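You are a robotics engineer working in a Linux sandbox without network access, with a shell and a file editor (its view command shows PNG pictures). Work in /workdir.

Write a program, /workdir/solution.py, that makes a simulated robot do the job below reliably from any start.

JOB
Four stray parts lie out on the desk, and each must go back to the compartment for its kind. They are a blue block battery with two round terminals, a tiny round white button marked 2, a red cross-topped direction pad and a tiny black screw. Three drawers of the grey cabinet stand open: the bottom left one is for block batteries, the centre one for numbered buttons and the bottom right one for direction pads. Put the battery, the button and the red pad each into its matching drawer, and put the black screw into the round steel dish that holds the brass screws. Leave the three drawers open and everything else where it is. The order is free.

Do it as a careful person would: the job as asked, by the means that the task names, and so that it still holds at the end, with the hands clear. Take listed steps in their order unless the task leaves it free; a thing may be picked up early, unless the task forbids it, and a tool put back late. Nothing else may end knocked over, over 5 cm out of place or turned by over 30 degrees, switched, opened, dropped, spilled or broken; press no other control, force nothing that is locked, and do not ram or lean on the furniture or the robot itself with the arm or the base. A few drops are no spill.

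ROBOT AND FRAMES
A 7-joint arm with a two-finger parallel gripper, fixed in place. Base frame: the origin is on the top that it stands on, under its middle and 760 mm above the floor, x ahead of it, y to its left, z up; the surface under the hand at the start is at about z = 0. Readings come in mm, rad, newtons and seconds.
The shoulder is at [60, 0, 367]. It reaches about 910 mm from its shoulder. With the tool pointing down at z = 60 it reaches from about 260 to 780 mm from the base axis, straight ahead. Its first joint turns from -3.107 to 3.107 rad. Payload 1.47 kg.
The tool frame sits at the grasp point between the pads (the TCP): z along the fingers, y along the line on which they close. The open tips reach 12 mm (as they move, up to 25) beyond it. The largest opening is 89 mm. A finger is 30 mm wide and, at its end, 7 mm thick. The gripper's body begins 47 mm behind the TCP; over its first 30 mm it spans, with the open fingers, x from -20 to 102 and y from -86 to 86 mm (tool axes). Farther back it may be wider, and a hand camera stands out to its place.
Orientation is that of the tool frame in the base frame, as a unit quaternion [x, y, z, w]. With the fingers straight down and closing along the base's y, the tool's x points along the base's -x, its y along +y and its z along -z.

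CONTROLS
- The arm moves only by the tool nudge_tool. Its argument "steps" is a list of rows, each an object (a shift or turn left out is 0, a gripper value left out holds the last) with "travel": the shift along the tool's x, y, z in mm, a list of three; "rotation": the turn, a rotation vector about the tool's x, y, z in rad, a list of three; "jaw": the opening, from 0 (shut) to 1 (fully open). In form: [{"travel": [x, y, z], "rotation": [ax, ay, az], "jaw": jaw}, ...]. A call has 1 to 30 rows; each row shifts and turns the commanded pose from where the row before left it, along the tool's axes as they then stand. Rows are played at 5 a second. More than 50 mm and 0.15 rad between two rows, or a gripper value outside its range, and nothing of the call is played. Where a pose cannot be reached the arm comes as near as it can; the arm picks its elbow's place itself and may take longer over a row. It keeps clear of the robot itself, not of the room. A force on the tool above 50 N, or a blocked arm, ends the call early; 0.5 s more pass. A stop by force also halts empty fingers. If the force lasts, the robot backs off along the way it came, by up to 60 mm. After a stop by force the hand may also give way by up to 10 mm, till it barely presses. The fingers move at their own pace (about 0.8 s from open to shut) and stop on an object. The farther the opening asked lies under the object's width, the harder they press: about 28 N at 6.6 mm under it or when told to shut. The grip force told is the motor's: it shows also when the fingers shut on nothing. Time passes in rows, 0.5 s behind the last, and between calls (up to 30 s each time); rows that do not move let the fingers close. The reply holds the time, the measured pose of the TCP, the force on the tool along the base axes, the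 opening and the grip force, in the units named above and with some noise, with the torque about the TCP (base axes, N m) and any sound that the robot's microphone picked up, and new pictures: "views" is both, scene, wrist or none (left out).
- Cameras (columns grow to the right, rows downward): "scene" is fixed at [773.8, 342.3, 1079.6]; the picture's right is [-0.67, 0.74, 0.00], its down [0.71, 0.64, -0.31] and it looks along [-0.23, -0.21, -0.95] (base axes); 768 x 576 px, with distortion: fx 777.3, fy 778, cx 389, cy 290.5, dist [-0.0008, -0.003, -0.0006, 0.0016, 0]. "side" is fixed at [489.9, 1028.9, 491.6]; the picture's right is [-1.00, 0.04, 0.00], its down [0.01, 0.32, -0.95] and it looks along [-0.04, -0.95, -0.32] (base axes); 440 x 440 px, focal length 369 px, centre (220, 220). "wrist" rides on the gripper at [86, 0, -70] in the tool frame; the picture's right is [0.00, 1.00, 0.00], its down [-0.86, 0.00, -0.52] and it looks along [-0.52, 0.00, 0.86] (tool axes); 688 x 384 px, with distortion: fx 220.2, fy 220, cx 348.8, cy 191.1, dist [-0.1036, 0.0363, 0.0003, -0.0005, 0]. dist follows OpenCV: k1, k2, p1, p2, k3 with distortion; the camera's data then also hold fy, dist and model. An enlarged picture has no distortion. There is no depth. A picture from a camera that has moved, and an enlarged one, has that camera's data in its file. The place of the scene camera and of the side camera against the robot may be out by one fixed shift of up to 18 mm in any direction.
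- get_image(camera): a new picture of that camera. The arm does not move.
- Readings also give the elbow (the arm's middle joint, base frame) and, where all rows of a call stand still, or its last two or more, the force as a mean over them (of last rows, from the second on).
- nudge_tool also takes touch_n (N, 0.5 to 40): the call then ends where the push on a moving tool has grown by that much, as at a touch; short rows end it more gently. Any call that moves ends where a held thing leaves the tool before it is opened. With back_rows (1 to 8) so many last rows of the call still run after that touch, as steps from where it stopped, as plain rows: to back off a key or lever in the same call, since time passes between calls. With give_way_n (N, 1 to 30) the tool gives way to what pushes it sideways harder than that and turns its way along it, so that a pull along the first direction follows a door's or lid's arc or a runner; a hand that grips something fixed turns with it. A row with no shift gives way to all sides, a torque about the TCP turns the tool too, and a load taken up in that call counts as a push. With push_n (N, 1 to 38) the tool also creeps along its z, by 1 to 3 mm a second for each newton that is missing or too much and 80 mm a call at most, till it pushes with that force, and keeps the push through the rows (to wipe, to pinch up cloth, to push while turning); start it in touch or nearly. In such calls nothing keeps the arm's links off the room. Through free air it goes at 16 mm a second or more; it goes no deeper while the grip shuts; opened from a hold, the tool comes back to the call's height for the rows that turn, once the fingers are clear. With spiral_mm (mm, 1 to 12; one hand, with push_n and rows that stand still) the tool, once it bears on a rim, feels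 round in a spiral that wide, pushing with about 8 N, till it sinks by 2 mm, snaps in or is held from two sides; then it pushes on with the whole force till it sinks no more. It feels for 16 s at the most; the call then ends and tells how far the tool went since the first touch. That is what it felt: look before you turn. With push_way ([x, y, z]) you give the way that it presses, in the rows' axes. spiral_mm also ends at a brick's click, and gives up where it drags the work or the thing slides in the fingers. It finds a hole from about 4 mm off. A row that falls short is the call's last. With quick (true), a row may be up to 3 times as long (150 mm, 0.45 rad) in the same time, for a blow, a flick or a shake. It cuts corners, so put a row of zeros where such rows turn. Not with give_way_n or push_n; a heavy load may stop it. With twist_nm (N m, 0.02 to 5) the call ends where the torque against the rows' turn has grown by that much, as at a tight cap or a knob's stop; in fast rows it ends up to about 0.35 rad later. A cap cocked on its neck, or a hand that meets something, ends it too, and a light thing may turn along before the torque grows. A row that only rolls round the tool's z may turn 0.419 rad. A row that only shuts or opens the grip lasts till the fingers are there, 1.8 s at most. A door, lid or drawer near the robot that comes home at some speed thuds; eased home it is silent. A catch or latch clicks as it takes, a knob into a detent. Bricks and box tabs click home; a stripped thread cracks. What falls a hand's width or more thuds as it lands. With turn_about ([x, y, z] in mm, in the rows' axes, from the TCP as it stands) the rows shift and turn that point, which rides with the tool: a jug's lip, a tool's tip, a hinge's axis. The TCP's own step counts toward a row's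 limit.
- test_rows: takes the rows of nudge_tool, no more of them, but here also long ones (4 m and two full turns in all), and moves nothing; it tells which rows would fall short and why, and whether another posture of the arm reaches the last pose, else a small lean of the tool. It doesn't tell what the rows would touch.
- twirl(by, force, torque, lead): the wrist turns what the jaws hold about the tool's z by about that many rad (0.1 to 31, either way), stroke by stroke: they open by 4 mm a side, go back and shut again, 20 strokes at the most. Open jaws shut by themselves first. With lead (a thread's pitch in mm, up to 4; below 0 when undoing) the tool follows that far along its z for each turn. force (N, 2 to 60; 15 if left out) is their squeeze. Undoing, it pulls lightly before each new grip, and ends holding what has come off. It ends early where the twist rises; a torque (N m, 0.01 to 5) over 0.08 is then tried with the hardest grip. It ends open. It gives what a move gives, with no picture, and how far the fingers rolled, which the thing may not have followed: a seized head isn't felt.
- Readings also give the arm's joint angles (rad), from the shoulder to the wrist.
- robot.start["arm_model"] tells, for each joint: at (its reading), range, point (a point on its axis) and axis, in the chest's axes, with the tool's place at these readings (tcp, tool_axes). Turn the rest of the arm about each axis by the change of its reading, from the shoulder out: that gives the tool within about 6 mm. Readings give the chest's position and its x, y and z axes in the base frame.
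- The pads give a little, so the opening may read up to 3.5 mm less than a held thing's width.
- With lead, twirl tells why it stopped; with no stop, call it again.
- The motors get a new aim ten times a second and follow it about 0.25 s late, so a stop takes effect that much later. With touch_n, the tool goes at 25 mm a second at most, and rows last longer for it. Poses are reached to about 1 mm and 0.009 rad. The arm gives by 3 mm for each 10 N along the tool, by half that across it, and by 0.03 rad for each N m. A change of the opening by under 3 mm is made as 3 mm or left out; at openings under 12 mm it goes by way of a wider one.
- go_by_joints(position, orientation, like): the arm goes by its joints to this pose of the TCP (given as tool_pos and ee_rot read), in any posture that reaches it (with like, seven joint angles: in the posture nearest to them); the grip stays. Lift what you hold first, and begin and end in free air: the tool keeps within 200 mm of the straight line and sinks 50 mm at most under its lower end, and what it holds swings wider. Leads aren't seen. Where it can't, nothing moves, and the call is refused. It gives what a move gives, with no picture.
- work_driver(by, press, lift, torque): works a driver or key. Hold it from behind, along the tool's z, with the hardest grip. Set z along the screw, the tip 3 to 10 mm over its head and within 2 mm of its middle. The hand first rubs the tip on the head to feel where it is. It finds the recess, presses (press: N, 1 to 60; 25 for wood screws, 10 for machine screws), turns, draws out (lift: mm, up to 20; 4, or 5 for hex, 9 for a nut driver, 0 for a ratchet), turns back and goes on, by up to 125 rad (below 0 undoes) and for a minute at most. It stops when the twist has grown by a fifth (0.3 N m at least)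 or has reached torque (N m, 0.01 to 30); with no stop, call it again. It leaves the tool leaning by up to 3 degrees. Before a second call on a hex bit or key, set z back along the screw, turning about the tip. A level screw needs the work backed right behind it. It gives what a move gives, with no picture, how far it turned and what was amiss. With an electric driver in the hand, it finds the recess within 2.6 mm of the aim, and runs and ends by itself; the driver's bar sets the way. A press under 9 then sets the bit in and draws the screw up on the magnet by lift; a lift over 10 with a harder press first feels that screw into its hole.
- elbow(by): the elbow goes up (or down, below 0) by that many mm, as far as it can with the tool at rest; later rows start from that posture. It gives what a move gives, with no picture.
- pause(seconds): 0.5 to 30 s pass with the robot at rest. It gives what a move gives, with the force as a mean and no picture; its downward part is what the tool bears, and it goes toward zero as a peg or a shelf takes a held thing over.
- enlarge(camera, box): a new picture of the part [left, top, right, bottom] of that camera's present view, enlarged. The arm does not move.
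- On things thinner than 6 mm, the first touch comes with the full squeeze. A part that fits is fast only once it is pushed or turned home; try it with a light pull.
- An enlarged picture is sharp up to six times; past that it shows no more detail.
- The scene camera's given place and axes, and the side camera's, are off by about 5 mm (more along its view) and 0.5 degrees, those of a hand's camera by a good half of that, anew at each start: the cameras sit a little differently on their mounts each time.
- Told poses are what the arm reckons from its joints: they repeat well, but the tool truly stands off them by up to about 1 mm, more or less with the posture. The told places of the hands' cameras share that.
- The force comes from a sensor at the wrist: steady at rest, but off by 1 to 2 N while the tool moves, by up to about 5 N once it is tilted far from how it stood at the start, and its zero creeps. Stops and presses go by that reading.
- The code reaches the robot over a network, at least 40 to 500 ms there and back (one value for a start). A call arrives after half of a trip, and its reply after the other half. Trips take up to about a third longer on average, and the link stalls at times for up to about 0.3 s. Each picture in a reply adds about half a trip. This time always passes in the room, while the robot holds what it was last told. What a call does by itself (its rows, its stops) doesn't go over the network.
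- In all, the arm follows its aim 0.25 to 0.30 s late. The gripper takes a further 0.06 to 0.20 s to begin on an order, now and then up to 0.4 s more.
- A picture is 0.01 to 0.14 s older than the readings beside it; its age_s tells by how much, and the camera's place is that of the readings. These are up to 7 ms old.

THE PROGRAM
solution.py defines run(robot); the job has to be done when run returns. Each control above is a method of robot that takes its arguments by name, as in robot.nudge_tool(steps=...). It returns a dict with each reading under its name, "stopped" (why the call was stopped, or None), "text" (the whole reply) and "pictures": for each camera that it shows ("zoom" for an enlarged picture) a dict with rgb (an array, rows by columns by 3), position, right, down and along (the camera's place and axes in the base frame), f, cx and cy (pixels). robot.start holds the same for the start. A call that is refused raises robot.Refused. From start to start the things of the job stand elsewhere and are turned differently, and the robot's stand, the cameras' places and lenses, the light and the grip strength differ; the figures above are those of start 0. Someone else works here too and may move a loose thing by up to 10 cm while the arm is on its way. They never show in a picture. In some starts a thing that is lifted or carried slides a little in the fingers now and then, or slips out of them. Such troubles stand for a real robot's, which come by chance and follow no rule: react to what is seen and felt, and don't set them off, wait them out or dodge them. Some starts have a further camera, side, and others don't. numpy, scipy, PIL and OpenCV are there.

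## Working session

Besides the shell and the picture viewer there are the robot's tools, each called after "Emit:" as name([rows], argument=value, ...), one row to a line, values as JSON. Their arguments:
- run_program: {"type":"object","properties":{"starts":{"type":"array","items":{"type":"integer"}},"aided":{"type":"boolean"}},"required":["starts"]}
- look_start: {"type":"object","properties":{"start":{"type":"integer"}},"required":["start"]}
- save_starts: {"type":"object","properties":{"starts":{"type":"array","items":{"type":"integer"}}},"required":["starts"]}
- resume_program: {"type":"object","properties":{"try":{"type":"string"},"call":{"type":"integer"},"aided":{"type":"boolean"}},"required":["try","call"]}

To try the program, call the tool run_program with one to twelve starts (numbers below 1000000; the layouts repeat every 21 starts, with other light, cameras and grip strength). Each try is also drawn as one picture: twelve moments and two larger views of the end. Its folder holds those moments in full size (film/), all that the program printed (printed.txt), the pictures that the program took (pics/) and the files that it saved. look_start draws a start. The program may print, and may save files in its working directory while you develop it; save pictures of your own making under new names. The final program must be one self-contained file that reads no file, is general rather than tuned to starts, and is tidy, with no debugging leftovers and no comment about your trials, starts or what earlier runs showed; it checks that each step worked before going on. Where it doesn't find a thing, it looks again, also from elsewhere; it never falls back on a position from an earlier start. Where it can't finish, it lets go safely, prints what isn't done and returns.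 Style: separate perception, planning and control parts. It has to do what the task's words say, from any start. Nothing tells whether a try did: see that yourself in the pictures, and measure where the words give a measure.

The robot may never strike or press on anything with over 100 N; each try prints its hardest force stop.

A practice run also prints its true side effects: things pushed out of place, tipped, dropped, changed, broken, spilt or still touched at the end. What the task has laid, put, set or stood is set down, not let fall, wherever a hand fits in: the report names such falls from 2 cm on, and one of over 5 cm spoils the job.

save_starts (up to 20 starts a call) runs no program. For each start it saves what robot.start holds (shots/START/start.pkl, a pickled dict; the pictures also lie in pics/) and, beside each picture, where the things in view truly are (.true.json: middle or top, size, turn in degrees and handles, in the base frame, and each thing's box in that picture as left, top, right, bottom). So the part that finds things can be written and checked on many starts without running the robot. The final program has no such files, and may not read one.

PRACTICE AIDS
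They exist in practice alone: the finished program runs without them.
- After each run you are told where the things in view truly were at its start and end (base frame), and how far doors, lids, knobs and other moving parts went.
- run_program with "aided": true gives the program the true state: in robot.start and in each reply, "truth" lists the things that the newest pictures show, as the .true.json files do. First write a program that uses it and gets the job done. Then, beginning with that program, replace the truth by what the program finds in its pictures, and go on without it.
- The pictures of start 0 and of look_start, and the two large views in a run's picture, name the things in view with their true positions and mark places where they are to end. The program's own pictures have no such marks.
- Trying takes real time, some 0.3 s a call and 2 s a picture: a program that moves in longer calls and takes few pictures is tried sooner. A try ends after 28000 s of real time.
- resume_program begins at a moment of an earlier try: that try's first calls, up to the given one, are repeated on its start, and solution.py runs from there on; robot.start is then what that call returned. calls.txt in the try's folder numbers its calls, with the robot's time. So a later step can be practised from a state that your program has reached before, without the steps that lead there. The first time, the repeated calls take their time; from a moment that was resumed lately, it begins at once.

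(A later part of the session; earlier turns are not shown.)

```bash
cd /workdir && cat src/c_planning.py
```

```text
# ======================================================================================================
# Planning
# ======================================================================================================

# Clearances kept in free travel, in the order of Room.gaps: furniture, desk, loose things, reach.
EMPTY_MARGINS = np.array([20.0, 70.0, 20.0, 0.0])
LOADED_MARGINS = np.array([16.0, 26.0, 9.0, 0.0])
HOVER, HANDLE_APPROACH, HANDLE_OPENING = 65.0, 45.0, 80.0
# The most that a part's centre may sink once it is let go, even if it then topples.
LONGEST_DROP = 46.0
# How much a tilted grasp is shunned, per rad: tilted fingertips ride up over a thing as low as the screw.
TILT_COST = {"battery": 4.0, "button": 60.0, "pad": 60.0, "screw": 250.0}


def box_gap(positions, axes, own, others):
    """Least separation of boxes on posed frames from axis-aligned boxes; below zero where they overlap."""
    own_axes = axes.transpose(0, 2, 1)
    crossed = np.cross(own_axes[:, :, None], np.eye(3)).reshape(-1, 9, 3) + 1e-6
    normals = unit(np.concatenate([np.broadcast_to(np.eye(3), axes.shape), own_axes, crossed], axis=1))
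    own_middle = (normals @ positions[:, :, None] + normals @ axes @ own.mean(1).T).astype(np.float32)
    own_reach = (np.abs(normals @ axes) @ (own[:, 1] - own[:, 0]).T / 2).astype(np.float32)
    gaps = []
    for low, high in others:
        middle, reach = (normals @ (low + high) / 2).astype(np.float32), np.abs(normals) @ (high - low) / 2
        apart = np.abs(own_middle - middle[..., None]) - own_reach - reach.astype(np.float32)[..., None]
        gaps.append(apart.max(1).min(1))
    return np.min(gaps, axis=0)


def evolve(cost, low, high, samples, seeds, rounds):
    """Minimise a cost within bounds from many starting points; gives the ends reached, the best first.

    Each start takes random steps, whose spread it shapes after the best of its last steps.
    """
    random, low, high = np.random.default_rng(0), np.array(low, float), np.array(high, float)
    values = random.uniform(low, high, (samples, len(low)))
    costs = cost(values)
    keep = np.argsort(costs)[:seeds]
    values, costs, each = values[keep], costs[keep], np.arange(seeds)
    spreads = np.tile(np.diag((0.08 * (high - low)) ** 2), (seeds, 1, 1))
    for _ in range(rounds):
        shapes = np.linalg.cholesky(spreads + 1e-9 * np.eye(len(low)))
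        steps = random.normal(size=(seeds, 16, len(low))) @ shapes.swapaxes(1, 2)
        trials = np.clip(values[:, None] + steps, low, high)
        trial_costs = cost(trials.reshape(-1, len(low))).reshape(seeds, -1)
        ranks = trial_costs.argsort(1)
        good = np.take_along_axis(trials - values[:, None], ranks[:, :4, None], 1)
        spreads = 0.6 * spreads + 0.1 * good.swapaxes(1, 2) @ good
        better = trial_costs[each, ranks[:, 0]] < costs
        values[better], costs[better] = trials[each, ranks[:, 0]][better], trial_costs[each, ranks[:, 0]][better]
    order = np.argsort(costs)
    return values[order], costs[order]


def shortfall(values, wanted):
    return np.maximum(wanted - values, 0.0)


def distinct(items, stance_of):
    """Items in their order, without those whose stance is much like an earlier one."""
    kept = []
    for item in items:
        differences = [stance_of(item) - stance_of(other) for other in kept]
        if all(np.linalg.norm(d[:3]) + 100 * np.abs(wrap(d[3:])).sum() > 25 for d in differences):
            kept.append(item)
    return kept


@dataclass
class Load:
    """A held part: its size, and its centre and axes in the tool frame (one set, or one for each stance)."""
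    size: tuple
    centre: np.ndarray
    axes: np.ndarray

    def posed(self, stances):
        axes = attitude(stances)
        return stances[..., :3] + (axes @ self.centre[..., None])[..., 0], axes @ self.axes


@dataclass(frozen=True)
class Purchase:
    """Where the pads lie on a part: how far down from its top, and how far to one side of its middle."""
    bite: float = 19.0
    offset: float = 0.0
    cost: float = 0.0


@dataclass
class Grasp:
    """A way to take a part. It is `square` when the pads meet the part's faces, and not its edges."""
    part: Part
    purchase: Purchase
    stance: np.ndarray
    width: float
    load: Load
    square: bool
    cost: float = 0.0

    @property
    def opening(self):
        return self.width + 16.0

    @property
    def release_opening(self):
        return max(self.width + 7.0, 13.0)

    @property
    def hover(self):
        return shifted(self.stance, -HOVER * attitude(self.stance)[:, 2])


@dataclass
class Release:
    """Where to let go of a part.

    From `stance` the part would `drop` at the most, and the floor lies `height` lower. The hand may feel
    its way down by `sink` without meeting the place's contents.
    """
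    grasp: Grasp
    stance: np.ndarray
    drop: float
    height: float
    sink: float
    cost: float


@dataclass
class Route:
    """Stances joined by straight legs: out of where the hand is, then across to the way in at the goal."""
    way_out: np.ndarray
    way_in: np.ndarray

    @property
    def stances(self):
        return np.vstack([self.way_out, self.way_in])

    def with_descent(self, depth):
        """The route with a straight descent from its end as the way in."""
        return Route(self.stances[:-1], np.array([self.way_in[-1], shifted(self.way_in[-1], -depth * UP)]))


@lru_cache
def hand_shape(opening):
    boxes = hand_boxes(opening)
    return boxes, np.concatenate([box_edge_points(boxes[:2], 6.0), box_edge_points(boxes[2:], 45.0)])


@dataclass
class Room:
    """All that the hand has to keep clear of. The drawer `hollow` may be entered, and `held` taken by its handle."""
    arm: ArmModel
    cabinet: Cabinet
    clutter: tuple = ()
    hollow: tuple = None
    held: tuple = None

    def gaps(self, stances, opening, load=None):
        """For each stance the clearance from furniture, desk and loose things, and the slack in reach."""
        cabinet = self.cabinet
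        furniture = np.concatenate([cabinet.boxes(self.hollow, self.held), cabinet.keep_out()])
        bodies = [(stances[:, :3], attitude(stances), *hand_shape(round(opening)))]
        if load is not None:
            block = np.array([[-0.5], [0.5]])[None] * load.size
            bodies.append((*load.posed(stances), block, box_edge_points(block, 6.0)))
        gaps = np.full((len(stances), 4), 200.0)
        for positions, axes, boxes, outline in bodies:
            points = positions[:, None] + outline @ axes.transpose(0, 2, 1)
            fixed = np.minimum(box_gap(positions, axes, boxes, STAND),
                               box_gap(cabinet.to_local(positions), cabinet.axes.T @ axes, boxes, furniture))
            gaps[:, :2] = np.minimum(gaps[:, :2], np.c_[fixed, points[..., 2].min(1)])
            low = gaps[:, 1] < 150
            for clutter in self.clutter:
                gaps[low, 2] = np.minimum(gaps[low, 2], clutter.gap(points[low]).min(1))
        gaps[:, 3] = self.arm.slack(stances)
        return gaps

    def least_gaps(self, starts, ends, opening, load=None, count=12):
        """The least clearances on straight legs between stances."""
        stances = np.linspace(starts, ends, count + 1, axis=1)[:, 1:]
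        return self.gaps(stances.reshape(-1, 6), opening, load).reshape(len(starts), count, 4).min(1)


def plan_looks(room, lens, here, targets, eye, opening, leeway=40.0):
    """Stances that show the targets to the hand's camera from near the place `eye`, the best first."""
    cabinet, hand = room.cabinet, hand_boxes(opening)[:13] + np.array([[-4.0], [4.0]])
    walls = cabinet.boxes(room.hollow) + np.array([[1.0], [-1.0]])

    def stances(values):
        return shifted(values, -attitude(values) @ lens.position)

    def cost(values):
        poses = stances(values)
        in_tool = (targets - poses[:, None, :3]) @ attitude(poses)
        in_camera = (in_tool - lens.position) @ lens.axes
        beyond = np.abs(in_camera[..., :2]) / np.maximum(in_camera[..., 2:], 20.0) - (1.2, 0.72)
        hidden = (sight_blocked(lens.position, in_tool, hand) | sight_blocked(values[:, None, :3], targets, STAND)
                  | sight_blocked(cabinet.to_local(values[:, None, :3]), cabinet.to_local(targets), walls))
        unsafe = shortfall(room.gaps(poses, opening), EMPTY_MARGINS + (8, 8, 8, 22)) @ (6, 6, 2, 4)
        return (unsafe + 150 * hidden.mean(1) + 400 * np.maximum(beyond, 0).sum(-1).mean(1)
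                + 20 * (np.linalg.norm(values[:, :3] - eye, axis=1) / leeway) ** 2 + 20 * np.abs(values[:, 4])
                + 8 * np.abs(values[:, 5]) + 3 * np.abs(wrap(values[:, 3] - here[3])))

    reach = np.array([120.0, 120.0, 120.0, np.pi, 0.5, 0.9])
    middle = np.r_[eye, here[3], 0.0, 0.0]
    poses = stances(evolve(cost, middle - reach, middle + reach, samples=1200, seeds=10, rounds=18)[0])
    safe = (room.gaps(poses, opening) > (12, 40, -50, 0)).all(1)
    return distinct(poses[safe], lambda stance: stance)


def purchases(part):
    """A part may also be held off its middle: a small one to keep clear of things, a battery to reach further down."""
    if part.kind != "battery":
        return [Purchase(), Purchase(offset=-8.0, cost=12.0), Purchase(offset=8.0, cost=12.0)]
    if part.is_toppled:
        return [Purchase(), Purchase(offset=-24.0, cost=5.0), Purchase(offset=24.0, cost=5.0)]
    return [Purchase(), Purchase(bite=11.0, cost=5.0)]


def make_grasp(part, purchase, azimuth, tilt):
    """The grasp that lays the pads on the upper part of a part, with the tool turned and tilted so."""
    turn = 0.0 if part.is_round else wrap(azimuth - part.yaw)
    quarters = round(turn / (np.pi / 2))
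    square = abs(turn - quarters * np.pi / 2) < 0.2
    if square:
        width, size, yaw = part.size[1 - quarters % 2], part.size, azimuth - quarters * np.pi / 2
    else:
        width = round(abs(np.sin(turn)) * part.size[0] + abs(np.cos(turn)) * part.size[1])
        size, yaw = (2 * part.radius, width, part.size[2]), azimuth
    stance = np.array([0.0, 0.0, 0.0, azimuth, 0.0, tilt])
    axes = attitude(stance)
    pad = np.array([(x, 0.0, fingertip(width) - z) for x in np.linspace(-15.5, 15.5, 17) for z in range(30)]) @ axes.T
    bite, lowest = min(part.size[2] - TIP_HEIGHT[part.kind], purchase.bite), pad[:, 2].min()
    bearing = pad[:, 2] < lowest + (bite / 3 if part.kind == "screw" else bite)
    stance[:3] = part.centre + purchase.offset * heading(azimuth) - pad[bearing].mean(0)
    stance[2] = part.floor + part.size[2] - bite - lowest
    load = Load(size, (part.centre - stance[:3]) @ axes, axes.T @ yaw_matrix(yaw))
    return Grasp(part, purchase, stance, width, load, square)


def plan_grasps(room, part, failed=()):
    """The grasps of a part that keep clear of the furniture, the best first and those like `failed` ones last."""
    is_battery, by_opening = part.kind == "battery", {}
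    tilts = range(-50, 81, 5) if is_battery else [0, -5, 5, -10, 10, -20, 20, -35, 35, -41, 41]
    for purchase, turn, tilt in product(purchases(part), range(0, 360, 15), tilts):
        if purchase.offset == 0 or (turn % 180 if is_battery else tilt) == 0:
            grasp = make_grasp(part, purchase, part.yaw + np.radians(turn), np.radians(tilt))
            by_opening.setdefault(grasp.opening, []).append(grasp)
    feasible = []
    for opening, grasps in by_opening.items():
        stances = np.array([grasp.stance for grasp in grasps])
        gaps = room.least_gaps(np.array([grasp.hover for grasp in grasps]), stances, opening, count=5)
        turns = (stances[:, 3] - part.yaw) * (not part.is_round)
        askew = np.abs(wrap(4 * turns)) / 4 + np.abs(np.sin(turns)) * (part.kind == "screw")
        repeats = sum(np.abs(wrap(stances[:, 3:] - stance[3:])).sum(1) < 0.3 for stance in failed)
        costs = (shortfall(gaps, (9, 0, 6, 25)) @ (3, 0, 2, 0.3) + shortfall(gaps[:, 2], -3) + 8 * repeats
                 + room.arm.wrist(stances)[1] + 20 * askew + TILT_COST[part.kind] * np.abs(stances[:, 5]))
        feasible += [replace(grasp, cost=cost + grasp.purchase.cost) for grasp, cost, gap in zip(grasps, costs, gaps)
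                     if gap[0] > 3 and gap[1] > -0.5 and gap[3] > 2]
    return sorted(feasible, key=lambda grasp: grasp.cost)


def plan_handle_grips(room, drawer, pushed_in):
    """Stances that hold a drawer's handle by its ends and stay clear while it slides in so far, the best first."""
    cabinet, grips = room.cabinet, []
    now = cabinet.pushed_in.get(drawer, 0.0)
    sliding = replace(room, cabinet=cabinet.with_push(drawer, max(now, pushed_in) + 12), held=drawer)
    handle = np.array([cabinet.front(drawer) + 3, drawer[0] * DRAWER_PITCH, drawer[1] * ROW_PITCH + HANDLE_HEIGHT])
    tips = box_corners(hand_boxes(2 * HANDLE_HALF)[:2]).reshape(-1, 3)
    for tilt in np.radians(np.r_[35:86:5, -35:-86:-5]):
        stance = np.array([0.0, 0.0, 0.0, cabinet.yaw + np.pi * (tilt > 0), 0.0, tilt])
        corners = tips @ attitude(stance).T @ cabinet.axes
        foremost = corners[corners[:, 0].argmin()] * [1, 0, 1]
        stance[:3] = cabinet.to_base(handle - foremost + 14.0 * (abs(tilt) / (np.pi / 2)) ** 3 * UP)
        ends = [shifted(stance, away * cabinet.outward) for away in (now - pushed_in, HANDLE_APPROACH)]
        gaps = sliding.least_gaps(np.array([stance, stance]), np.array(ends), HANDLE_OPENING, count=6).min(0)
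        if (gaps > (4, 12, 2, 2)).all():
            grips.append((shortfall(gaps, (12, 25, 15, 30)) @ (3, 1, 2, 0.5) + 10 * abs(abs(tilt) - 1.1), stance))
    return [stance for _, stance in sorted(grips, key=lambda grip: grip[0])]


def plan_releases(room, place, grasps):
    """Ways to set a part down in a place with one of its grasps, the best first.

    A battery is set down squarely on a face; the flat parts may lean a little and then settle by themselves.
    A part that is held by its edges may turn in the fingers, so it does not go into a drawer.
    """
    room, groups = replace(room, hollow=place.drawer, clutter=(place.contents,)), {}
    for grasp in grasps:
        if grasp.square or place.drawer is None:
            group = groups.setdefault((grasp.width, grasp.square, grasp.purchase), {})
            group.setdefault(round(grasp.stance[5], 2), grasp)
    releases = []
    for best_by_tilt in islice(groups.values(), 4):
        holds = sorted((hold for grasp in best_by_tilt.values() for hold in level_holds(grasp, place)),
                       key=lambda hold: hold[0])
        releases += search_releases(room, place, holds)
    return distinct(sorted(releases, key=lambda release: release.cost), lambda release: release.stance)


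def level_holds(grasp, place):
    """Tilts at which a held part is level, as (tilt, grasp, cost). A toppled battery may be stood up again."""
    part, tilt = grasp.part, grasp.stance[5]
    yield tilt, grasp, grasp.cost + 15 * (part.is_toppled and place.name == "desk")
    if part.is_toppled and grasp.square and grasp.width < max(part.size):
        for upright in (tilt - np.pi / 2, tilt + np.pi / 2):
            if abs(upright) < 1.45:
                yield upright, grasp, grasp.cost + 5


def search_releases(room, place, holds):
    """Optimise where to let go, over holds of one kind given as (tilt when level, grasp, cost)."""
    level_tilts, grasps, hold_costs = zip(*holds)
    centres, axes = (np.array([getattr(grasp.load, name) for grasp in grasps]) for name in ("centre", "axes"))
    size, opening, floor = grasps[0].load.size, grasps[0].release_opening, place.centre[2]
    tips = box_corners(hand_boxes(grasps[0].width)[:2]).reshape(-1, 3)
    lean = 0.07 if grasps[0].part.kind == "battery" else 0.7

    def posed(values):
        """The stances and loads, how high the parts hang, and how far their centres could drop."""
        hold = values[:, 6].astype(int)
        load = Load(size, centres[hold], axes[hold])
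        stances = np.c_[np.zeros((len(values), 3)), values[:, 3:5], values[:, 5] + np.take(level_tilts, hold)]
        middle, turn = load.posed(stances)
        half_height = np.abs(turn[:, 2]) @ size / 2
        lowest = np.minimum(middle[:, 2] - half_height, (attitude(stances)[:, 2] @ tips.T).min(1))
        stances[:, :2] = (place.spot(values[:, :2]) - middle)[:, :2]
        stances[:, 2] = floor + values[:, 2] - lowest
        height = stances[:, 2] + middle[:, 2] - floor
        return stances, load, height - half_height, height - min(size) / 2

    def cost(values):
        stances, load, hang, drop = posed(values)
        gaps = room.gaps(stances, opening, load)
        return (shortfall(gaps, (7, 0, 4, 2)) @ (3, 0, 2.5, 2) + shortfall(gaps, (4.5, 0, 1.5, 30)) @ (6, 0, 6, 0.08)
                + 0.6 * hang + 0.5 * np.maximum(hang - 16, 0) + 4 * np.maximum(drop - LONGEST_DROP + 1, 0)
                + 8 * np.abs(values[:, 4:6]).sum(1) + np.take(hold_costs, values[:, 6].astype(int))
                + np.linalg.norm(values[:, :2] / place.half, axis=1))

    values, costs = evolve(cost, [*-place.half, 0, -np.pi, -lean, -lean, 0],
                           [*place.half, LONGEST_DROP, np.pi, lean, lean, len(holds) - 1e-6], 6000, 28, 50)
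    stances, _, _, drops = posed(values)
    releases = []
    for stance, drop, value, total in zip(stances, drops, values, costs):
        grasp, depths = grasps[int(value[6])], np.arange(0.0, value[2] + 4)
        gaps = room.gaps(shifted(np.tile(stance, (len(depths), 1)), -depths[:, None] * UP), opening, grasp.load)
        free = np.logical_and.accumulate((gaps[:, 2] > 1) & (gaps[:, 3] > -2))
        if free[0] and gaps[0, 0] > 4 and gaps[0, 3] > 0 and drop <= LONGEST_DROP:
            releases.append(Release(grasp, stance, drop, value[2], depths[free][-1], total))
    return releases


def leg_costs(starts, ends, load):
    """Length of straight legs; a load makes the high ones dear, for it should never have far to fall."""
    change = ends - starts
    lengths = np.linalg.norm(change[..., :3], axis=-1) + 100 * np.abs(change[..., 3:]).sum(-1)
    if load is not None:
        lengths = lengths * (1 + np.maximum((starts + ends)[..., 2] / 2 - 50, 0) / 30)
    return lengths + 15 * (lengths > 0)


def escapes(room, stance, opening, load, margins):
    """Ways from a stance out to free air, as an array of four stances each, and their costs."""
    back, outward = -attitude(stance)[:, 2], room.cabinet.outward
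    radial = unit((stance[:3] - room.arm.shoulder) * [1, 1, 0])
    stages = ([0 * UP, 35 * back, 80 * back, 55 * outward + 12 * UP, 120 * outward + 15 * UP,
               *(55 * UP + 12 * heading(room.cabinet.yaw + np.arange(6) * np.pi / 3))],
              [rise * UP for rise in (0, 12, 22, 32, 45, 60, 80, 120, 170, 240)],
              [away * outward for away in (0, 50, 100, 160, 240)] + [70 * radial, -70 * radial])
    least = np.minimum(room.gaps(stance[None], opening, load)[0] - (1, 0.5, 2, 1), (3, margins[1], 1, 0))
    ways, costs = stance[None, None], np.zeros(1)
    for shifts in stages:
        ways = np.array([np.vstack([way, shifted(way[-1], shift)]) for way in ways for shift in shifts])
        gaps = room.least_gaps(ways[:, -2], ways[:, -1], opening, load, 10)
        dragged = np.linalg.norm(ways[:, -1, :2] - stance[:2], axis=1) * (ways[:, -2] == stance).all(1)
        costs = (np.repeat(costs, len(shifts)) + leg_costs(ways[:, -2], ways[:, -1], load)
                 + shortfall(gaps, margins) @ (25, 0, 15, 0) + 2 * dragged * (load is not None))
        fit = (gaps >= least).all(1)
        ways, costs = ways[fit], costs[fit]
    order = np.argsort(costs)
    order = order[(room.gaps(ways[order, -1], opening, load) >= margins).all(1)]
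    _, first = np.unique(ways[order, -1, :3] // 25, axis=0, return_index=True)
    keep = order[np.sort(first)][:60]
    return ways[keep], costs[keep]


def plan_routes(room, start, goal, opening, load=None):
    """Routes between two stances, the best first. Halfway they may bulge in or out, and stand the tool upright."""
    margins = EMPTY_MARGINS if load is None else LOADED_MARGINS
    goal = np.r_[goal[:3], start[3] + wrap(goal[3] - start[3]), goal[4:]]
    (outs, out_costs), (ins, in_costs) = (escapes(room, end, opening, load, margins) for end in (start, goal))
    other_way = np.array([0, 0, 0, -2 * np.pi * np.sign(goal[3] - start[3]), 0, 0])
    levellings = 1 + (min(abs(start[5]), abs(goal[5])) > 0.3)
    options = np.indices((len(outs), len(ins), 2, 3, levellings)).reshape(5, -1).T
    first, last = outs[options[:, 0], -1], ins[options[:, 1], -1] + options[:, 2:3] * other_way
    middle = (first + last) / 2
    radii = [np.linalg.norm(stances[:, :2] - room.arm.shoulder[:2], axis=1) for stances in (first, last, middle)]
    bulge = np.choose(options[:, 3], [0.0, (radii[0] + radii[1]) / 2 - radii[2] + 30, -90.0])
    middle[:, :2] += bulge[:, None] * unit(middle[:, :2] - room.arm.shoulder[:2])
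    middle[:, 5] *= 1 - options[:, 4]
    costs = (out_costs[options[:, 0]] + in_costs[options[:, 1]] + 20 * (options[:, 3] > 0)
             + leg_costs(first, middle, load) + leg_costs(middle, last, load))
    order = np.argsort(costs)
    order = order[room.arm.slack(middle[order]) > 0] if len(order) else order
    for batch in np.split(order, [10, 60, *range(200, 5000, 200)])[:-1]:
        for starts, ends in ((first, middle), (middle, last)):
            if len(batch):
                batch = batch[crossable(room, starts[batch], ends[batch], opening, load, margins)]
        for index in batch:
            leaving, entering, spin, *detour = options[index]
            way_out = np.vstack([outs[leaving], middle[index]]) if any(detour) else outs[leaving]
            yield Route(without_repeats(way_out), without_repeats(ins[entering, ::-1] + spin * other_way))


def without_repeats(stances):
    return stances[np.r_[True, np.diff(stances, axis=0).any(1)]]


def crossable(room, starts, ends, opening, load, margins):
    """Which legs keep the margins, and never take a load over a drawer that is not its own."""
    fit = (room.least_gaps(starts, ends, opening, load, 10) >= margins).all(1)
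    if load is not None:
        x, y, _ = np.moveaxis(room.cabinet.to_local(load.posed(np.linspace(starts, ends, 12).reshape(-1, 6))[0]), -1, 0)
        for drawer in set(DRAWER_OF.values()) - {room.hollow}:
            over = (x < room.cabinet.front(drawer) + 12) & (np.abs(y - drawer[0] * DRAWER_PITCH) < DRAWER_HALF)
            fit &= ~over.reshape(12, -1).any(0)
    return fit
```

```bash
cd /workdir && cat src/d_control.py; sed -n 1,290p src/e_job.py
```

```text
# ======================================================================================================
# Control
# ======================================================================================================

# Longest row in mm: in free travel, with a part in the fingers, in tight places, and feeling for a surface.
BRISK, GENTLE, CAUTIOUS, CREEPING = 42.0, 24.0, 6.0, 1.0
TEST_ROW, MM_PER_RAD = 330.0, 300.0
ROWS_PER_CALL = 30


class Hand:
    """The arm with its gripper and camera. The azimuth in `stance` counts on past a full turn."""

    def __init__(self, robot):
        self.robot = robot
        self.stance, self.held_width = np.zeros(6), None
        self.note(robot.start, 0.0)
        self.first_picture = robot.start["pictures"]["wrist"]
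        camera, axes = View(self.first_picture), attitude(self.stance)
        self.lens = Lens((camera.position - self.stance[:3]) @ axes, axes.T @ camera.axes)
        self.mount_error = np.zeros(3)

    @property
    def is_contorted(self):
        """Whether the elbow has drifted far to one side, or the wrist has turned over."""
        return abs(self.joints[2]) > 0.9 or abs(self.joints[4]) > 1.9 or self.joints[5] < -0.4

    def call(self, control, **arguments):
        try:
            return getattr(self.robot, control)(**arguments)
        except self.robot.Refused as refusal:
            raise Trouble(f"the robot refused {control}: {refusal}") from refusal

    def note(self, reply, azimuth):
        self.stance = to_stance(reply["tool_pos"], Rotation.from_quat(reply["ee_rot"]).as_matrix())
        self.stance[3] = azimuth + wrap(self.stance[3] - azimuth)
        self.opening, self.grip_force, self.joints = reply["width"], reply["gripper_force"], reply["joint angles"]

    def rows(self, stances):
        """Rows that lead from the present stance through the given ones."""
        stances = np.vstack([self.stance, stances])
        axes = attitude(stances)
        travels = (np.diff(stances[:, :3], axis=0)[:, None] @ axes[:-1])[:, 0]
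        turns = Rotation.from_matrix(axes[:-1].transpose(0, 2, 1) @ axes[1:]).as_rotvec()
        return [{"travel": travel.tolist(), "rotation": turn.tolist()} for travel, turn in zip(travels, turns)]

    def aligned(self, stances):
        """Stances shifted by whole turns so that the first of them continues the present azimuth."""
        stances = np.array(stances, float, ndmin=2)
        stances[:, 3] += 2 * np.pi * round((self.stance[3] - stances[0, 3]) / (2 * np.pi))
        return stances

    def can_follow(self, *paths):
        """Whether the arm reaches every stance along paths that follow on from one another."""
        stances = [self.stance]
        for path in paths:
            path = np.array(path, float, ndmin=2)
            path[:, 3] += 2 * np.pi * round((stances[-1][3] - path[0, 3]) / (2 * np.pi))
            for goal in path:
                pieces = int(np.ceil(leg_size(stances[-1], goal) / TEST_ROW - 0.01))
                stances += list(np.linspace(stances[-1], goal, pieces + 1)[1:])
        if len(stances) == 1:
            return True
        try:
            return not self.call("test_rows", steps=self.rows(stances[1:])).get("would fall short")
        except Trouble:
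            return False

    def move(self, goal, pace=BRISK, touch=None, **options):
        """Go straight to a stance; with `touch` (N), stop at a contact and tell whether there was one."""
        if touch is not None:
            options["touch_n"] = touch
        origin, size = self.stance, leg_size(self.stance, goal)
        if size < 0.8:
            return False
        rows_needed = size / pace * (1.0 if touch else np.pi / 2)
        calls = int(np.ceil(rows_needed / (ROWS_PER_CALL - 2)))
        for end in np.linspace(origin, goal, calls + 1)[1:]:
            shares = np.linspace(0, 1, int(rows_needed / calls) + (2 if touch else 4))[1:, None]
            shares = shares if touch else (1 - np.cos(np.pi * shares)) / 2
            reply = self.call("nudge_tool", steps=self.rows(self.stance + shares * (end - self.stance)), **options)
            self.note(reply, end[3])
            self.check_hold(reply)
            if reply["stopped"] and touch and "force" in reply["stopped"]:
                return True
            if reply["stopped"]:
                raise Trouble(f"the arm was stopped ({reply['stopped']})")
            if leg_size(self.stance, end) > 12 and "give_way_n" not in options:
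                raise FellShort("the arm did not get where it was sent")
        return False

    def check_hold(self, reply):
        if self.held_width is None:
            return
        if "left the tool" in (reply["stopped"] or "") or self.opening < max(0.45 * self.held_width, 1.0):
            self.held_width = None
            raise Dropped("the part slipped out of the fingers")

    def follow(self, stances, pace=BRISK):
        """Go along a path that begins where the hand is."""
        for goal in self.aligned(stances)[1:]:
            self.move(goal, pace)

    def retrace(self, trail):
        """Go back through stances that were passed, the last first."""
        for goal in trail[::-1]:
            self.move(goal, GENTLE)

    def jump(self, stance, joints):
        """Go to a stance by the joints, in the posture nearest to the given one; failing that, roll the tool first."""
        goal = {"position": stance[:3].tolist(), "like": list(joints),
                "orientation": Rotation.from_matrix(attitude(stance)).as_quat().tolist()}
        try:
            reply = self.call("go_by_joints", **goal)
        except Trouble:
            roll = [{"rotation": [0.0, 0.0, 0.7 * (joints[6] - self.joints[6]) / ROWS_PER_CALL]}] * ROWS_PER_CALL
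            self.note(self.call("nudge_tool", steps=roll), stance[3])
            reply = self.call("go_by_joints", **goal)
        self.note(reply, stance[3])
        if reply["stopped"]:
            raise Trouble(f"the arm was stopped ({reply['stopped']})")

    def open(self, opening):
        self.held_width = None
        if abs(opening - self.opening) > 1.5 or self.grip_force > 5:
            self.note(self.call("nudge_tool", steps=[{"jaw": min(opening / MAX_OPENING, 1.0)}]), self.stance[3])

    def grip(self, narrowest, widest, **options):
        """Shut the fingers, and make sure that they stopped on something of about the width expected."""
        self.note(self.call("nudge_tool", steps=[{"jaw": 0.0}], **options), self.stance[3])
        if not max(narrowest - 5.0, 1.8) < self.opening < widest + 4.0:
            raise Trouble(f"the fingers closed to {self.opening:.1f} mm instead of {widest:.0f} mm")
        self.held_width = self.opening

    def look(self, points=None):
        """An enlarged picture from the hand's camera that frames the given points, or all that it sees."""
        axes = attitude(self.stance)
        camera_axes = dict(zip(("right", "down", "along"), (axes @ self.lens.axes).T))
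        whole = View({**self.first_picture, **camera_axes, "position": self.stance[:3] + axes @ self.lens.position})
        middle, half = whole.size / 2, whole.size / 2
        if points is not None:
            pixels = np.clip(whole.project(points), 0, whole.size)
            half = half * np.clip((np.ptp(pixels, axis=0) / whole.size).max(), 1 / 6, 1.0)
            middle = np.clip((pixels.min(0) + pixels.max(0)) / 2, half, whole.size - half)
        frame = np.clip(np.r_[middle - half, middle + half], 0, np.tile(whole.size, 2))
        picture = self.call("enlarge", camera="wrist", box=frame.tolist())["pictures"]["zoom"]
        view = View(picture, None, self.mount_error)
        axes = view.axes @ self.lens.axes.T
        view.tool = (view.told_position - axes @ self.lens.position, axes, self.opening)
        return view

    def look_at_fingers(self):
        tips = hand_boxes(self.opening)[:4] + np.array([[-6.0], [6.0]])
        return self.look(box_corners(tips[:2]).reshape(-1, 3) @ attitude(self.stance).T + self.stance[:3])


def leg_size(start, goal):
    """Length of a leg in mm, or its turn in the same measure if that is more."""
    return max(np.linalg.norm(goal[:3] - start[:3]), MM_PER_RAD * np.abs(goal[3:] - start[3:]).sum())

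# ======================================================================================================
# The job
# ======================================================================================================

# Patches of the desk to look over, as (x, y) in the cabinet's frame: where work goes on, then all around.
NEAR_PATCHES = [(390, -70), (180, -70), (170, 170), (170, 410), (390, 410), (390, 170)]
FAR_PATCHES = [(380, 640), (150, 640), (0, 330), (280, 290), (280, 50), (540, 50), (290, -200), (60, -270)]
PATCH_HALF = (125.0, 140.0)
ATTEMPTS = 8
STEEP_TILT = 0.6
# A part is carried no higher than this over where it is let go, unless there is no other way.
LOW_CARRY = 150.0
# How far a drawer is slid in to get at a part beside it, and from where on it is pulled out again.
DEEPEST_PUSH, AJAR = 108.0, 15.0
# How high over the dish the hand stops to see that it is still there, and how hard the tips bear on the desk.
DISH_HEADROOM, DESK_PRELOAD = 50.0, 2.0


def square(centre, half, height=0.0):
    """Corners and middle of a level square, optionally also at a height above it."""
    offsets = np.r_[CORNER_SIGNS * [half, half, 0.5] + [0, 0, 0.5], [[0, 0, 0]]]
    return np.unique(centre + offsets * [1, 1, height], axis=0)


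class Job:
    def __init__(self, robot):
        self.hand, self.arm = Hand(robot), ArmModel(robot.start)
        self.first_views = [View(picture) for picture in robot.start["pictures"].values()]
        self.cabinet = self.white = self.desk = None
        self.cabinet_views, self.calibrated = [], False
        self.sightings = {kind: [] for kind in PART_SIZE}
        self.dish_sightings = []
        self.last_seen, self.failed_grasps = {}, {kind: [] for kind in PART_SIZE}
        self.left = list(PART_SIZE)

    # ---- Getting about -------------------------------------------------------------------------------

    def room(self, target=None, without=(), hollow=None):
        """The room as it is known now; the part `target` and the discs `without` do not count as obstacles."""
        others = [self.sightings[kind][0] for kind in self.left
                  if self.sightings[kind] and (target is None or kind != target.kind)]
        others += [Part("dish", rim - DISH_RIM / 2 * UP, 0.0, DISH_SIZE) for _, rim in self.dish_sightings[:1]]
        if target is not None:
            without = [*without, (target.centre, target.radius + 5 + target.size[2] / 6)]
        return Room(self.arm, self.cabinet, (self.desk.clutter(others, without),), hollow)

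    def go_to_any(self, goals, room):
        """Go to the first of some stances that the arm can get to, and tell whether there was one."""
        for goal in goals[:5]:
            for route in islice(plan_routes(room, self.hand.stance, goal, self.hand.opening), 3):
                if self.hand.can_follow(route.stances):
                    self.hand.follow(route.stances)
                    return True
        return False

    def travel(self, goals, room):
        """Go to one of some stances, starting anew from the plain posture if the arm cannot get there."""
        if not self.hand.is_contorted:
            with suppress(FellShort):
                if self.go_to_any(goals, room):
                    return
        self.straighten()
        if not self.go_to_any(goals, room):
            raise Trouble("no clear way leads there")

    def straighten(self):
        """Bring the arm into its plain posture. That swings the hand, so it is done high over the open desk."""
        hand, shoulder = self.hand, self.arm.shoulder * [1, 1, 0]
        towards = self.cabinet.to_base([290, 0, 0]) - shoulder
        bearing = np.arctan2(towards[1], towards[0])
        home = np.r_[shoulder + 380 * heading(bearing) + 390 * UP, bearing, 0.0, 0.0]
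        azimuths = (hand.stance[3], *(bearing + np.array([0.0, 1.3, -1.3])))
        with suppress(FellShort):
            self.go_to_any([np.r_[home[:3], azimuth, 0.0, 0.0] for azimuth in azimuths], self.room())
        if np.linalg.norm(hand.stance[:3] - home[:3]) > 60:
            with suppress(FellShort):
                self.rise()
            for position in (np.r_[hand.stance[:2], home[2]], home[:3]):
                with suppress(FellShort):
                    hand.move(np.r_[position, hand.stance[3:]])
        hand.jump(home, [bearing, -0.4, 0.0, 2.1, 0.0, 1.4, 0.0])

    def line_up(self, stance):
        """Take on a steep tilt high up and from the plain posture, where the wrist bends the right way for it."""
        if abs(stance[5]) > STEEP_TILT:
            self.straighten()
            path = self.hand.aligned([np.r_[self.hand.stance[:3], stance[3], 0.0, tilt] for tilt in (0.0, stance[5])])
            if self.hand.can_follow(path):
                self.hand.follow([self.hand.stance, *path])

    def rise(self):
        """Get out of any tight place, to where the fingers may open."""
        room = self.room(hollow=self.cabinet.drawer_under(self.hand.stance[:3]))
        ways, _ = escapes(room, self.hand.stance, self.hand.opening, None, EMPTY_MARGINS + (22, 0, 0, 0))
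        if len(ways):
            self.hand.follow(without_repeats(ways[0]), GENTLE)

    def face(self, bearing):
        """Look out in a direction from close by the robot, where nothing else can stand."""
        shoulder = self.arm.shoulder * [1, 1, 0]
        offset = self.hand.stance[:3] - shoulder
        present = np.arctan2(offset[1], offset[0])
        if self.hand.stance[2] > 340 and np.hypot(*offset[:2]) > 330:
            self.hand.move(np.r_[shoulder + 310 * heading(present) + self.hand.stance[2] * UP, self.hand.stance[3:]])
        for angle in np.linspace(present, bearing, int(abs(bearing - present) / 1.0) + 2)[1:]:
            stance = np.r_[shoulder + 385 * heading(angle) + 310 * UP, angle + np.pi + 0.4, 0.0, -0.55]
            self.hand.jump(stance, [angle, -0.7, 0.0, 2.3, 0.0, 0.6, 2.7])

    # ---- Finding things ------------------------------------------------------------------------------

    def look(self, targets):
        view = self.hand.look(targets)
        self.desk.add(view)
        return view

    def look_at(self, targets, eye, leeway=40.0, hollow=None, frame=None):
        """Bring the camera to where it sees the targets from near `eye`, and take a picture of them or of `frame`."""
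        room = self.room(hollow=hollow)
        self.travel(plan_looks(room, self.hand.lens, self.hand.stance, targets, eye, self.hand.opening, leeway), room)
        return self.look(targets if frame is None else frame)

    def find_cabinet(self):
        """Turn to where the first pictures suggest the cabinet is, if that is nearby, and on round until it shows."""
        guess, _ = guess_cabinet(self.first_views, cell=6.0)
        likely, here = (np.arctan2(point[1], point[0]) for point in (guess.origin, self.hand.stance))
        bearings = list(here + np.array([0.0, 0.7, -0.7, 0.35, -0.35, 1.4, -1.4, 2.1, -2.1, 2.8, -2.8]))
        bearings.insert(0 if abs(likely - here) < 0.9 else 3, likely)
        for bearing in np.clip(bearings, -2.7, 2.7):
            with suppress(Trouble):
                self.face(bearing)
            guess, _ = guess_cabinet([self.hand.look()], cell=5.0)
            view = self.hand.look(guess.to_base(box_corners(box((-45, 95), (-190, 190), (0, 200)))))
            guess, labels = guess_cabinet([view], guess.origin, 320.0, 2.0, guess.yaw + np.radians(np.arange(-9, 10)))
            cabinet, edges = fit_cabinet([view], guess, (9.0, 6.0, 4.0, 3.0))
            if labels > 3.0 and edges > 0.5:
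                self.cabinet, self.white = cabinet, measure_white(view, cabinet)
                self.desk, self.cabinet_views = DeskMap(cabinet, self.white), [view]
                return
        raise Trouble("the cabinet was not found")

    def calibrate(self):
        """Measure how the camera sits on the hand, once its fingers show against a bright ground."""
        if not self.calibrated:
            error, share = measure_mount_error([self.hand.look_at_fingers()])
            if share > 0.8:
                self.hand.mount_error[:], self.calibrated = error, True

    def refit_cabinet(self, view):
        cabinet, edges = fit_cabinet([*self.cabinet_views, view], self.cabinet)
        if edges < 0.35:
            raise Trouble("the open drawers do not show where they were expected")
        self.cabinet = cabinet
        self.cabinet_views = [*self.cabinet_views[-8:], view]

    def note_sightings(self, view, near):
        """Keep, the likeliest first, whatever in a picture may be one of the stray parts or the dish."""
        for kind in self.left:
            known = sorted(find_parts(view, kind, self.white, self.cabinet, near) + self.sightings[kind],
                           key=lambda part: -part.quality)
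            self.sightings[kind] = [part for rank, part in enumerate(known)
                                    if all(np.linalg.norm(part.centre - other.centre) > 20 for other in known[:rank])]
        if "screw" in self.left:
            self.dish_sightings = sorted(find_dishes(view, self.cabinet, near, 450.0) + self.dish_sightings,
                                         key=lambda sighting: -sighting[0])

    def look_over(self, patch, height):
        corners = self.cabinet.to_base(np.r_[patch, 0.0] + np.unique(CORNER_SIGNS * [*PATCH_HALF, 0], axis=0))
        middle = corners.mean(0)
        view = self.look_at(np.r_[corners, [middle]], middle + height * UP, 70.0)
        self.calibrate()
        self.note_sightings(view, middle)
        return view

    def front_view(self):
        """A low view of the drawers, which also shows the nook under the centre one."""
        targets = self.cabinet.to_base([(75, y, z) for y in (-175, 175) for z in (0, 80)]
                                       + [(75, 0, 155), (-20, 0, 0), (-20, 0, 45), (140, 0, 0)])
        return self.look_at(targets, self.cabinet.to_base([300, 0, 175]))

    def survey(self, patches, height):
        """Look over patches of the desk and into the nook, yielding each picture."""
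        for patch in patches:
            try:
                if patch == "nook":
                    view = self.front_view()
                    self.note_sightings(view, self.cabinet.to_base([50, 0, 0]))
                else:
                    view = self.look_over(patch, height)
            except Trouble as trouble:
                print(f"could not look everywhere: {trouble}")
            else:
                yield view

    def searches(self, name):
        """Look for a thing in ever more places, giving the caller a turn before and after each picture."""
        yield
        patches = NEAR_PATCHES + ["nook"] + FAR_PATCHES
        if name in self.last_seen:
            x, y, _ = self.cabinet.to_local(self.last_seen[name])
            patches[:6] = sorted(NEAR_PATCHES, key=lambda patch: np.hypot(patch[0] - x, patch[1] - y))
            patches[:0] = [(max(x, 150), y)] + ["nook"] * bool(x < 220 and abs(y) < 200)
        yield from self.survey(patches, 330.0)

    def best_match(self, view, expected, place, least_quality=0.5):
        """The likeliest part of the expected kind in a picture; what lies in the dish is not a stray."""
        for part in find_parts(view, expected.kind, self.white, self.cabinet, expected.centre):
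            in_dish = place.name == "dish" and np.linalg.norm((part.centre - place.centre)[:2]) < DISH_RADIUS
            if part.quality > least_quality and not in_dish:
                return part
        return None

    def inspect(self, sighting, place):
        """Look closely at a sighting, or around it if nothing lies there; gives the part or None."""
        for _ in range(2):
            foot, eye = sighting.centre * [1, 1, 0], sighting.centre + 190 * UP
            if self.cabinet.overhangs(foot):
                eye = self.cabinet.to_base([230, self.cabinet.to_local(foot)[1] / 2, 150])
            frame = square(foot, 25 + 1.5 * sighting.radius, sighting.size[2])
            view = self.look_at(square(foot, sighting.radius, sighting.size[2]), eye, frame=frame)
            found = self.best_match(view, sighting, place)
            if found is not None:
                return found
            sighting = self.best_match(self.look(square(foot, 125.0)), sighting, place, 0.6)
            if sighting is None:
                break
        return None

    def locate(self, kind, place):
        """The stray part of a kind, freshly measured from close by."""
        refuted = []
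        for _ in self.searches(kind):
            while self.sightings[kind]:
                sighting = self.sightings[kind][0]
                if all(np.linalg.norm(sighting.centre - spot) > 12 for spot in refuted):
                    refuted.append(sighting.centre)
                    self.last_seen.setdefault(kind, sighting.centre)
                    try:
                        part = self.inspect(sighting, place)
                    except Trouble as trouble:
                        print(f"could not look everywhere: {trouble}")
                        part = None
                    if part is not None:
                        self.sightings[kind][0], self.last_seen[kind] = part, part.centre
                        return part
                self.sightings[kind].pop(0)
        raise Trouble("it was not found")

    def note_push(self, view, drawer):
        push = measure_push(view, self.cabinet, drawer)
        self.cabinet = self.cabinet.with_push(drawer, push if push > AJAR / 2 else 0.0)

    def look_into(self, drawer):
        """Look into a drawer from above and note how far it stands open; gives the snapshot."""
        low, high = self.cabinet.with_push(drawer, 0.0).inside(drawer)
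        corners = box_corners(np.array([low + [20, 8, 0], high - [8, 8, 0]]))
        targets = self.cabinet.to_base(corners[corners[:, 2] < low[2] + 1])
        eye = self.cabinet.to_base([30, (low[1] + high[1]) / 2, low[2] + 250])
        frame = self.cabinet.to_base(box_corners(np.array([low - [0, 12, 0], high + [26, 12, 0]])))
        view = self.look_at(targets, eye, hollow=drawer, frame=frame)
        self.note_push(view, drawer)
        return Snapshot(view, self.hand.stance, frame)

    def examine_drawer(self, kind):
        """Look into a part's drawer; gives it as a place."""
        snapshot = self.look_into(DRAWER_OF[kind])
        self.refit_cabinet(snapshot.view)
        return drawer_place(snapshot, self.cabinet, kind)

    def inspect_dish(self, guess):
        """Look closely at what may be the dish with the brass screws, or around it; gives it as a place or None."""
        for _ in range(2):
            frame = square(guess, DISH_RADIUS + 22)
            view = self.look_at(square(guess, DISH_FLOOR_RADIUS - 4), guess + 210 * UP, frame=frame)
            quality, centre = measure_dish(view, self.cabinet, guess, 25.0)
            if quality > 0.5 and np.linalg.norm(centre - guess) < 20 and brass_area(view, self.white, centre) > 12:
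                self.dish_sightings.insert(0, (np.inf, centre))
                return dish_place(Snapshot(view, self.hand.stance, frame), centre)
            nearby = find_dishes(self.look(square(guess, 160.0)), self.cabinet, guess, 220.0)
            if not nearby:
                break
            guess = nearby[0][1]
        return None

    def examine_dish(self):
        """Find the dish and look into it; gives it as a place."""
        refuted = []
        for _ in self.searches("dish"):
            while self.dish_sightings:
                _, guess = self.dish_sightings.pop(0)
                if all(np.linalg.norm(guess - spot) > 25 for spot in refuted):
```

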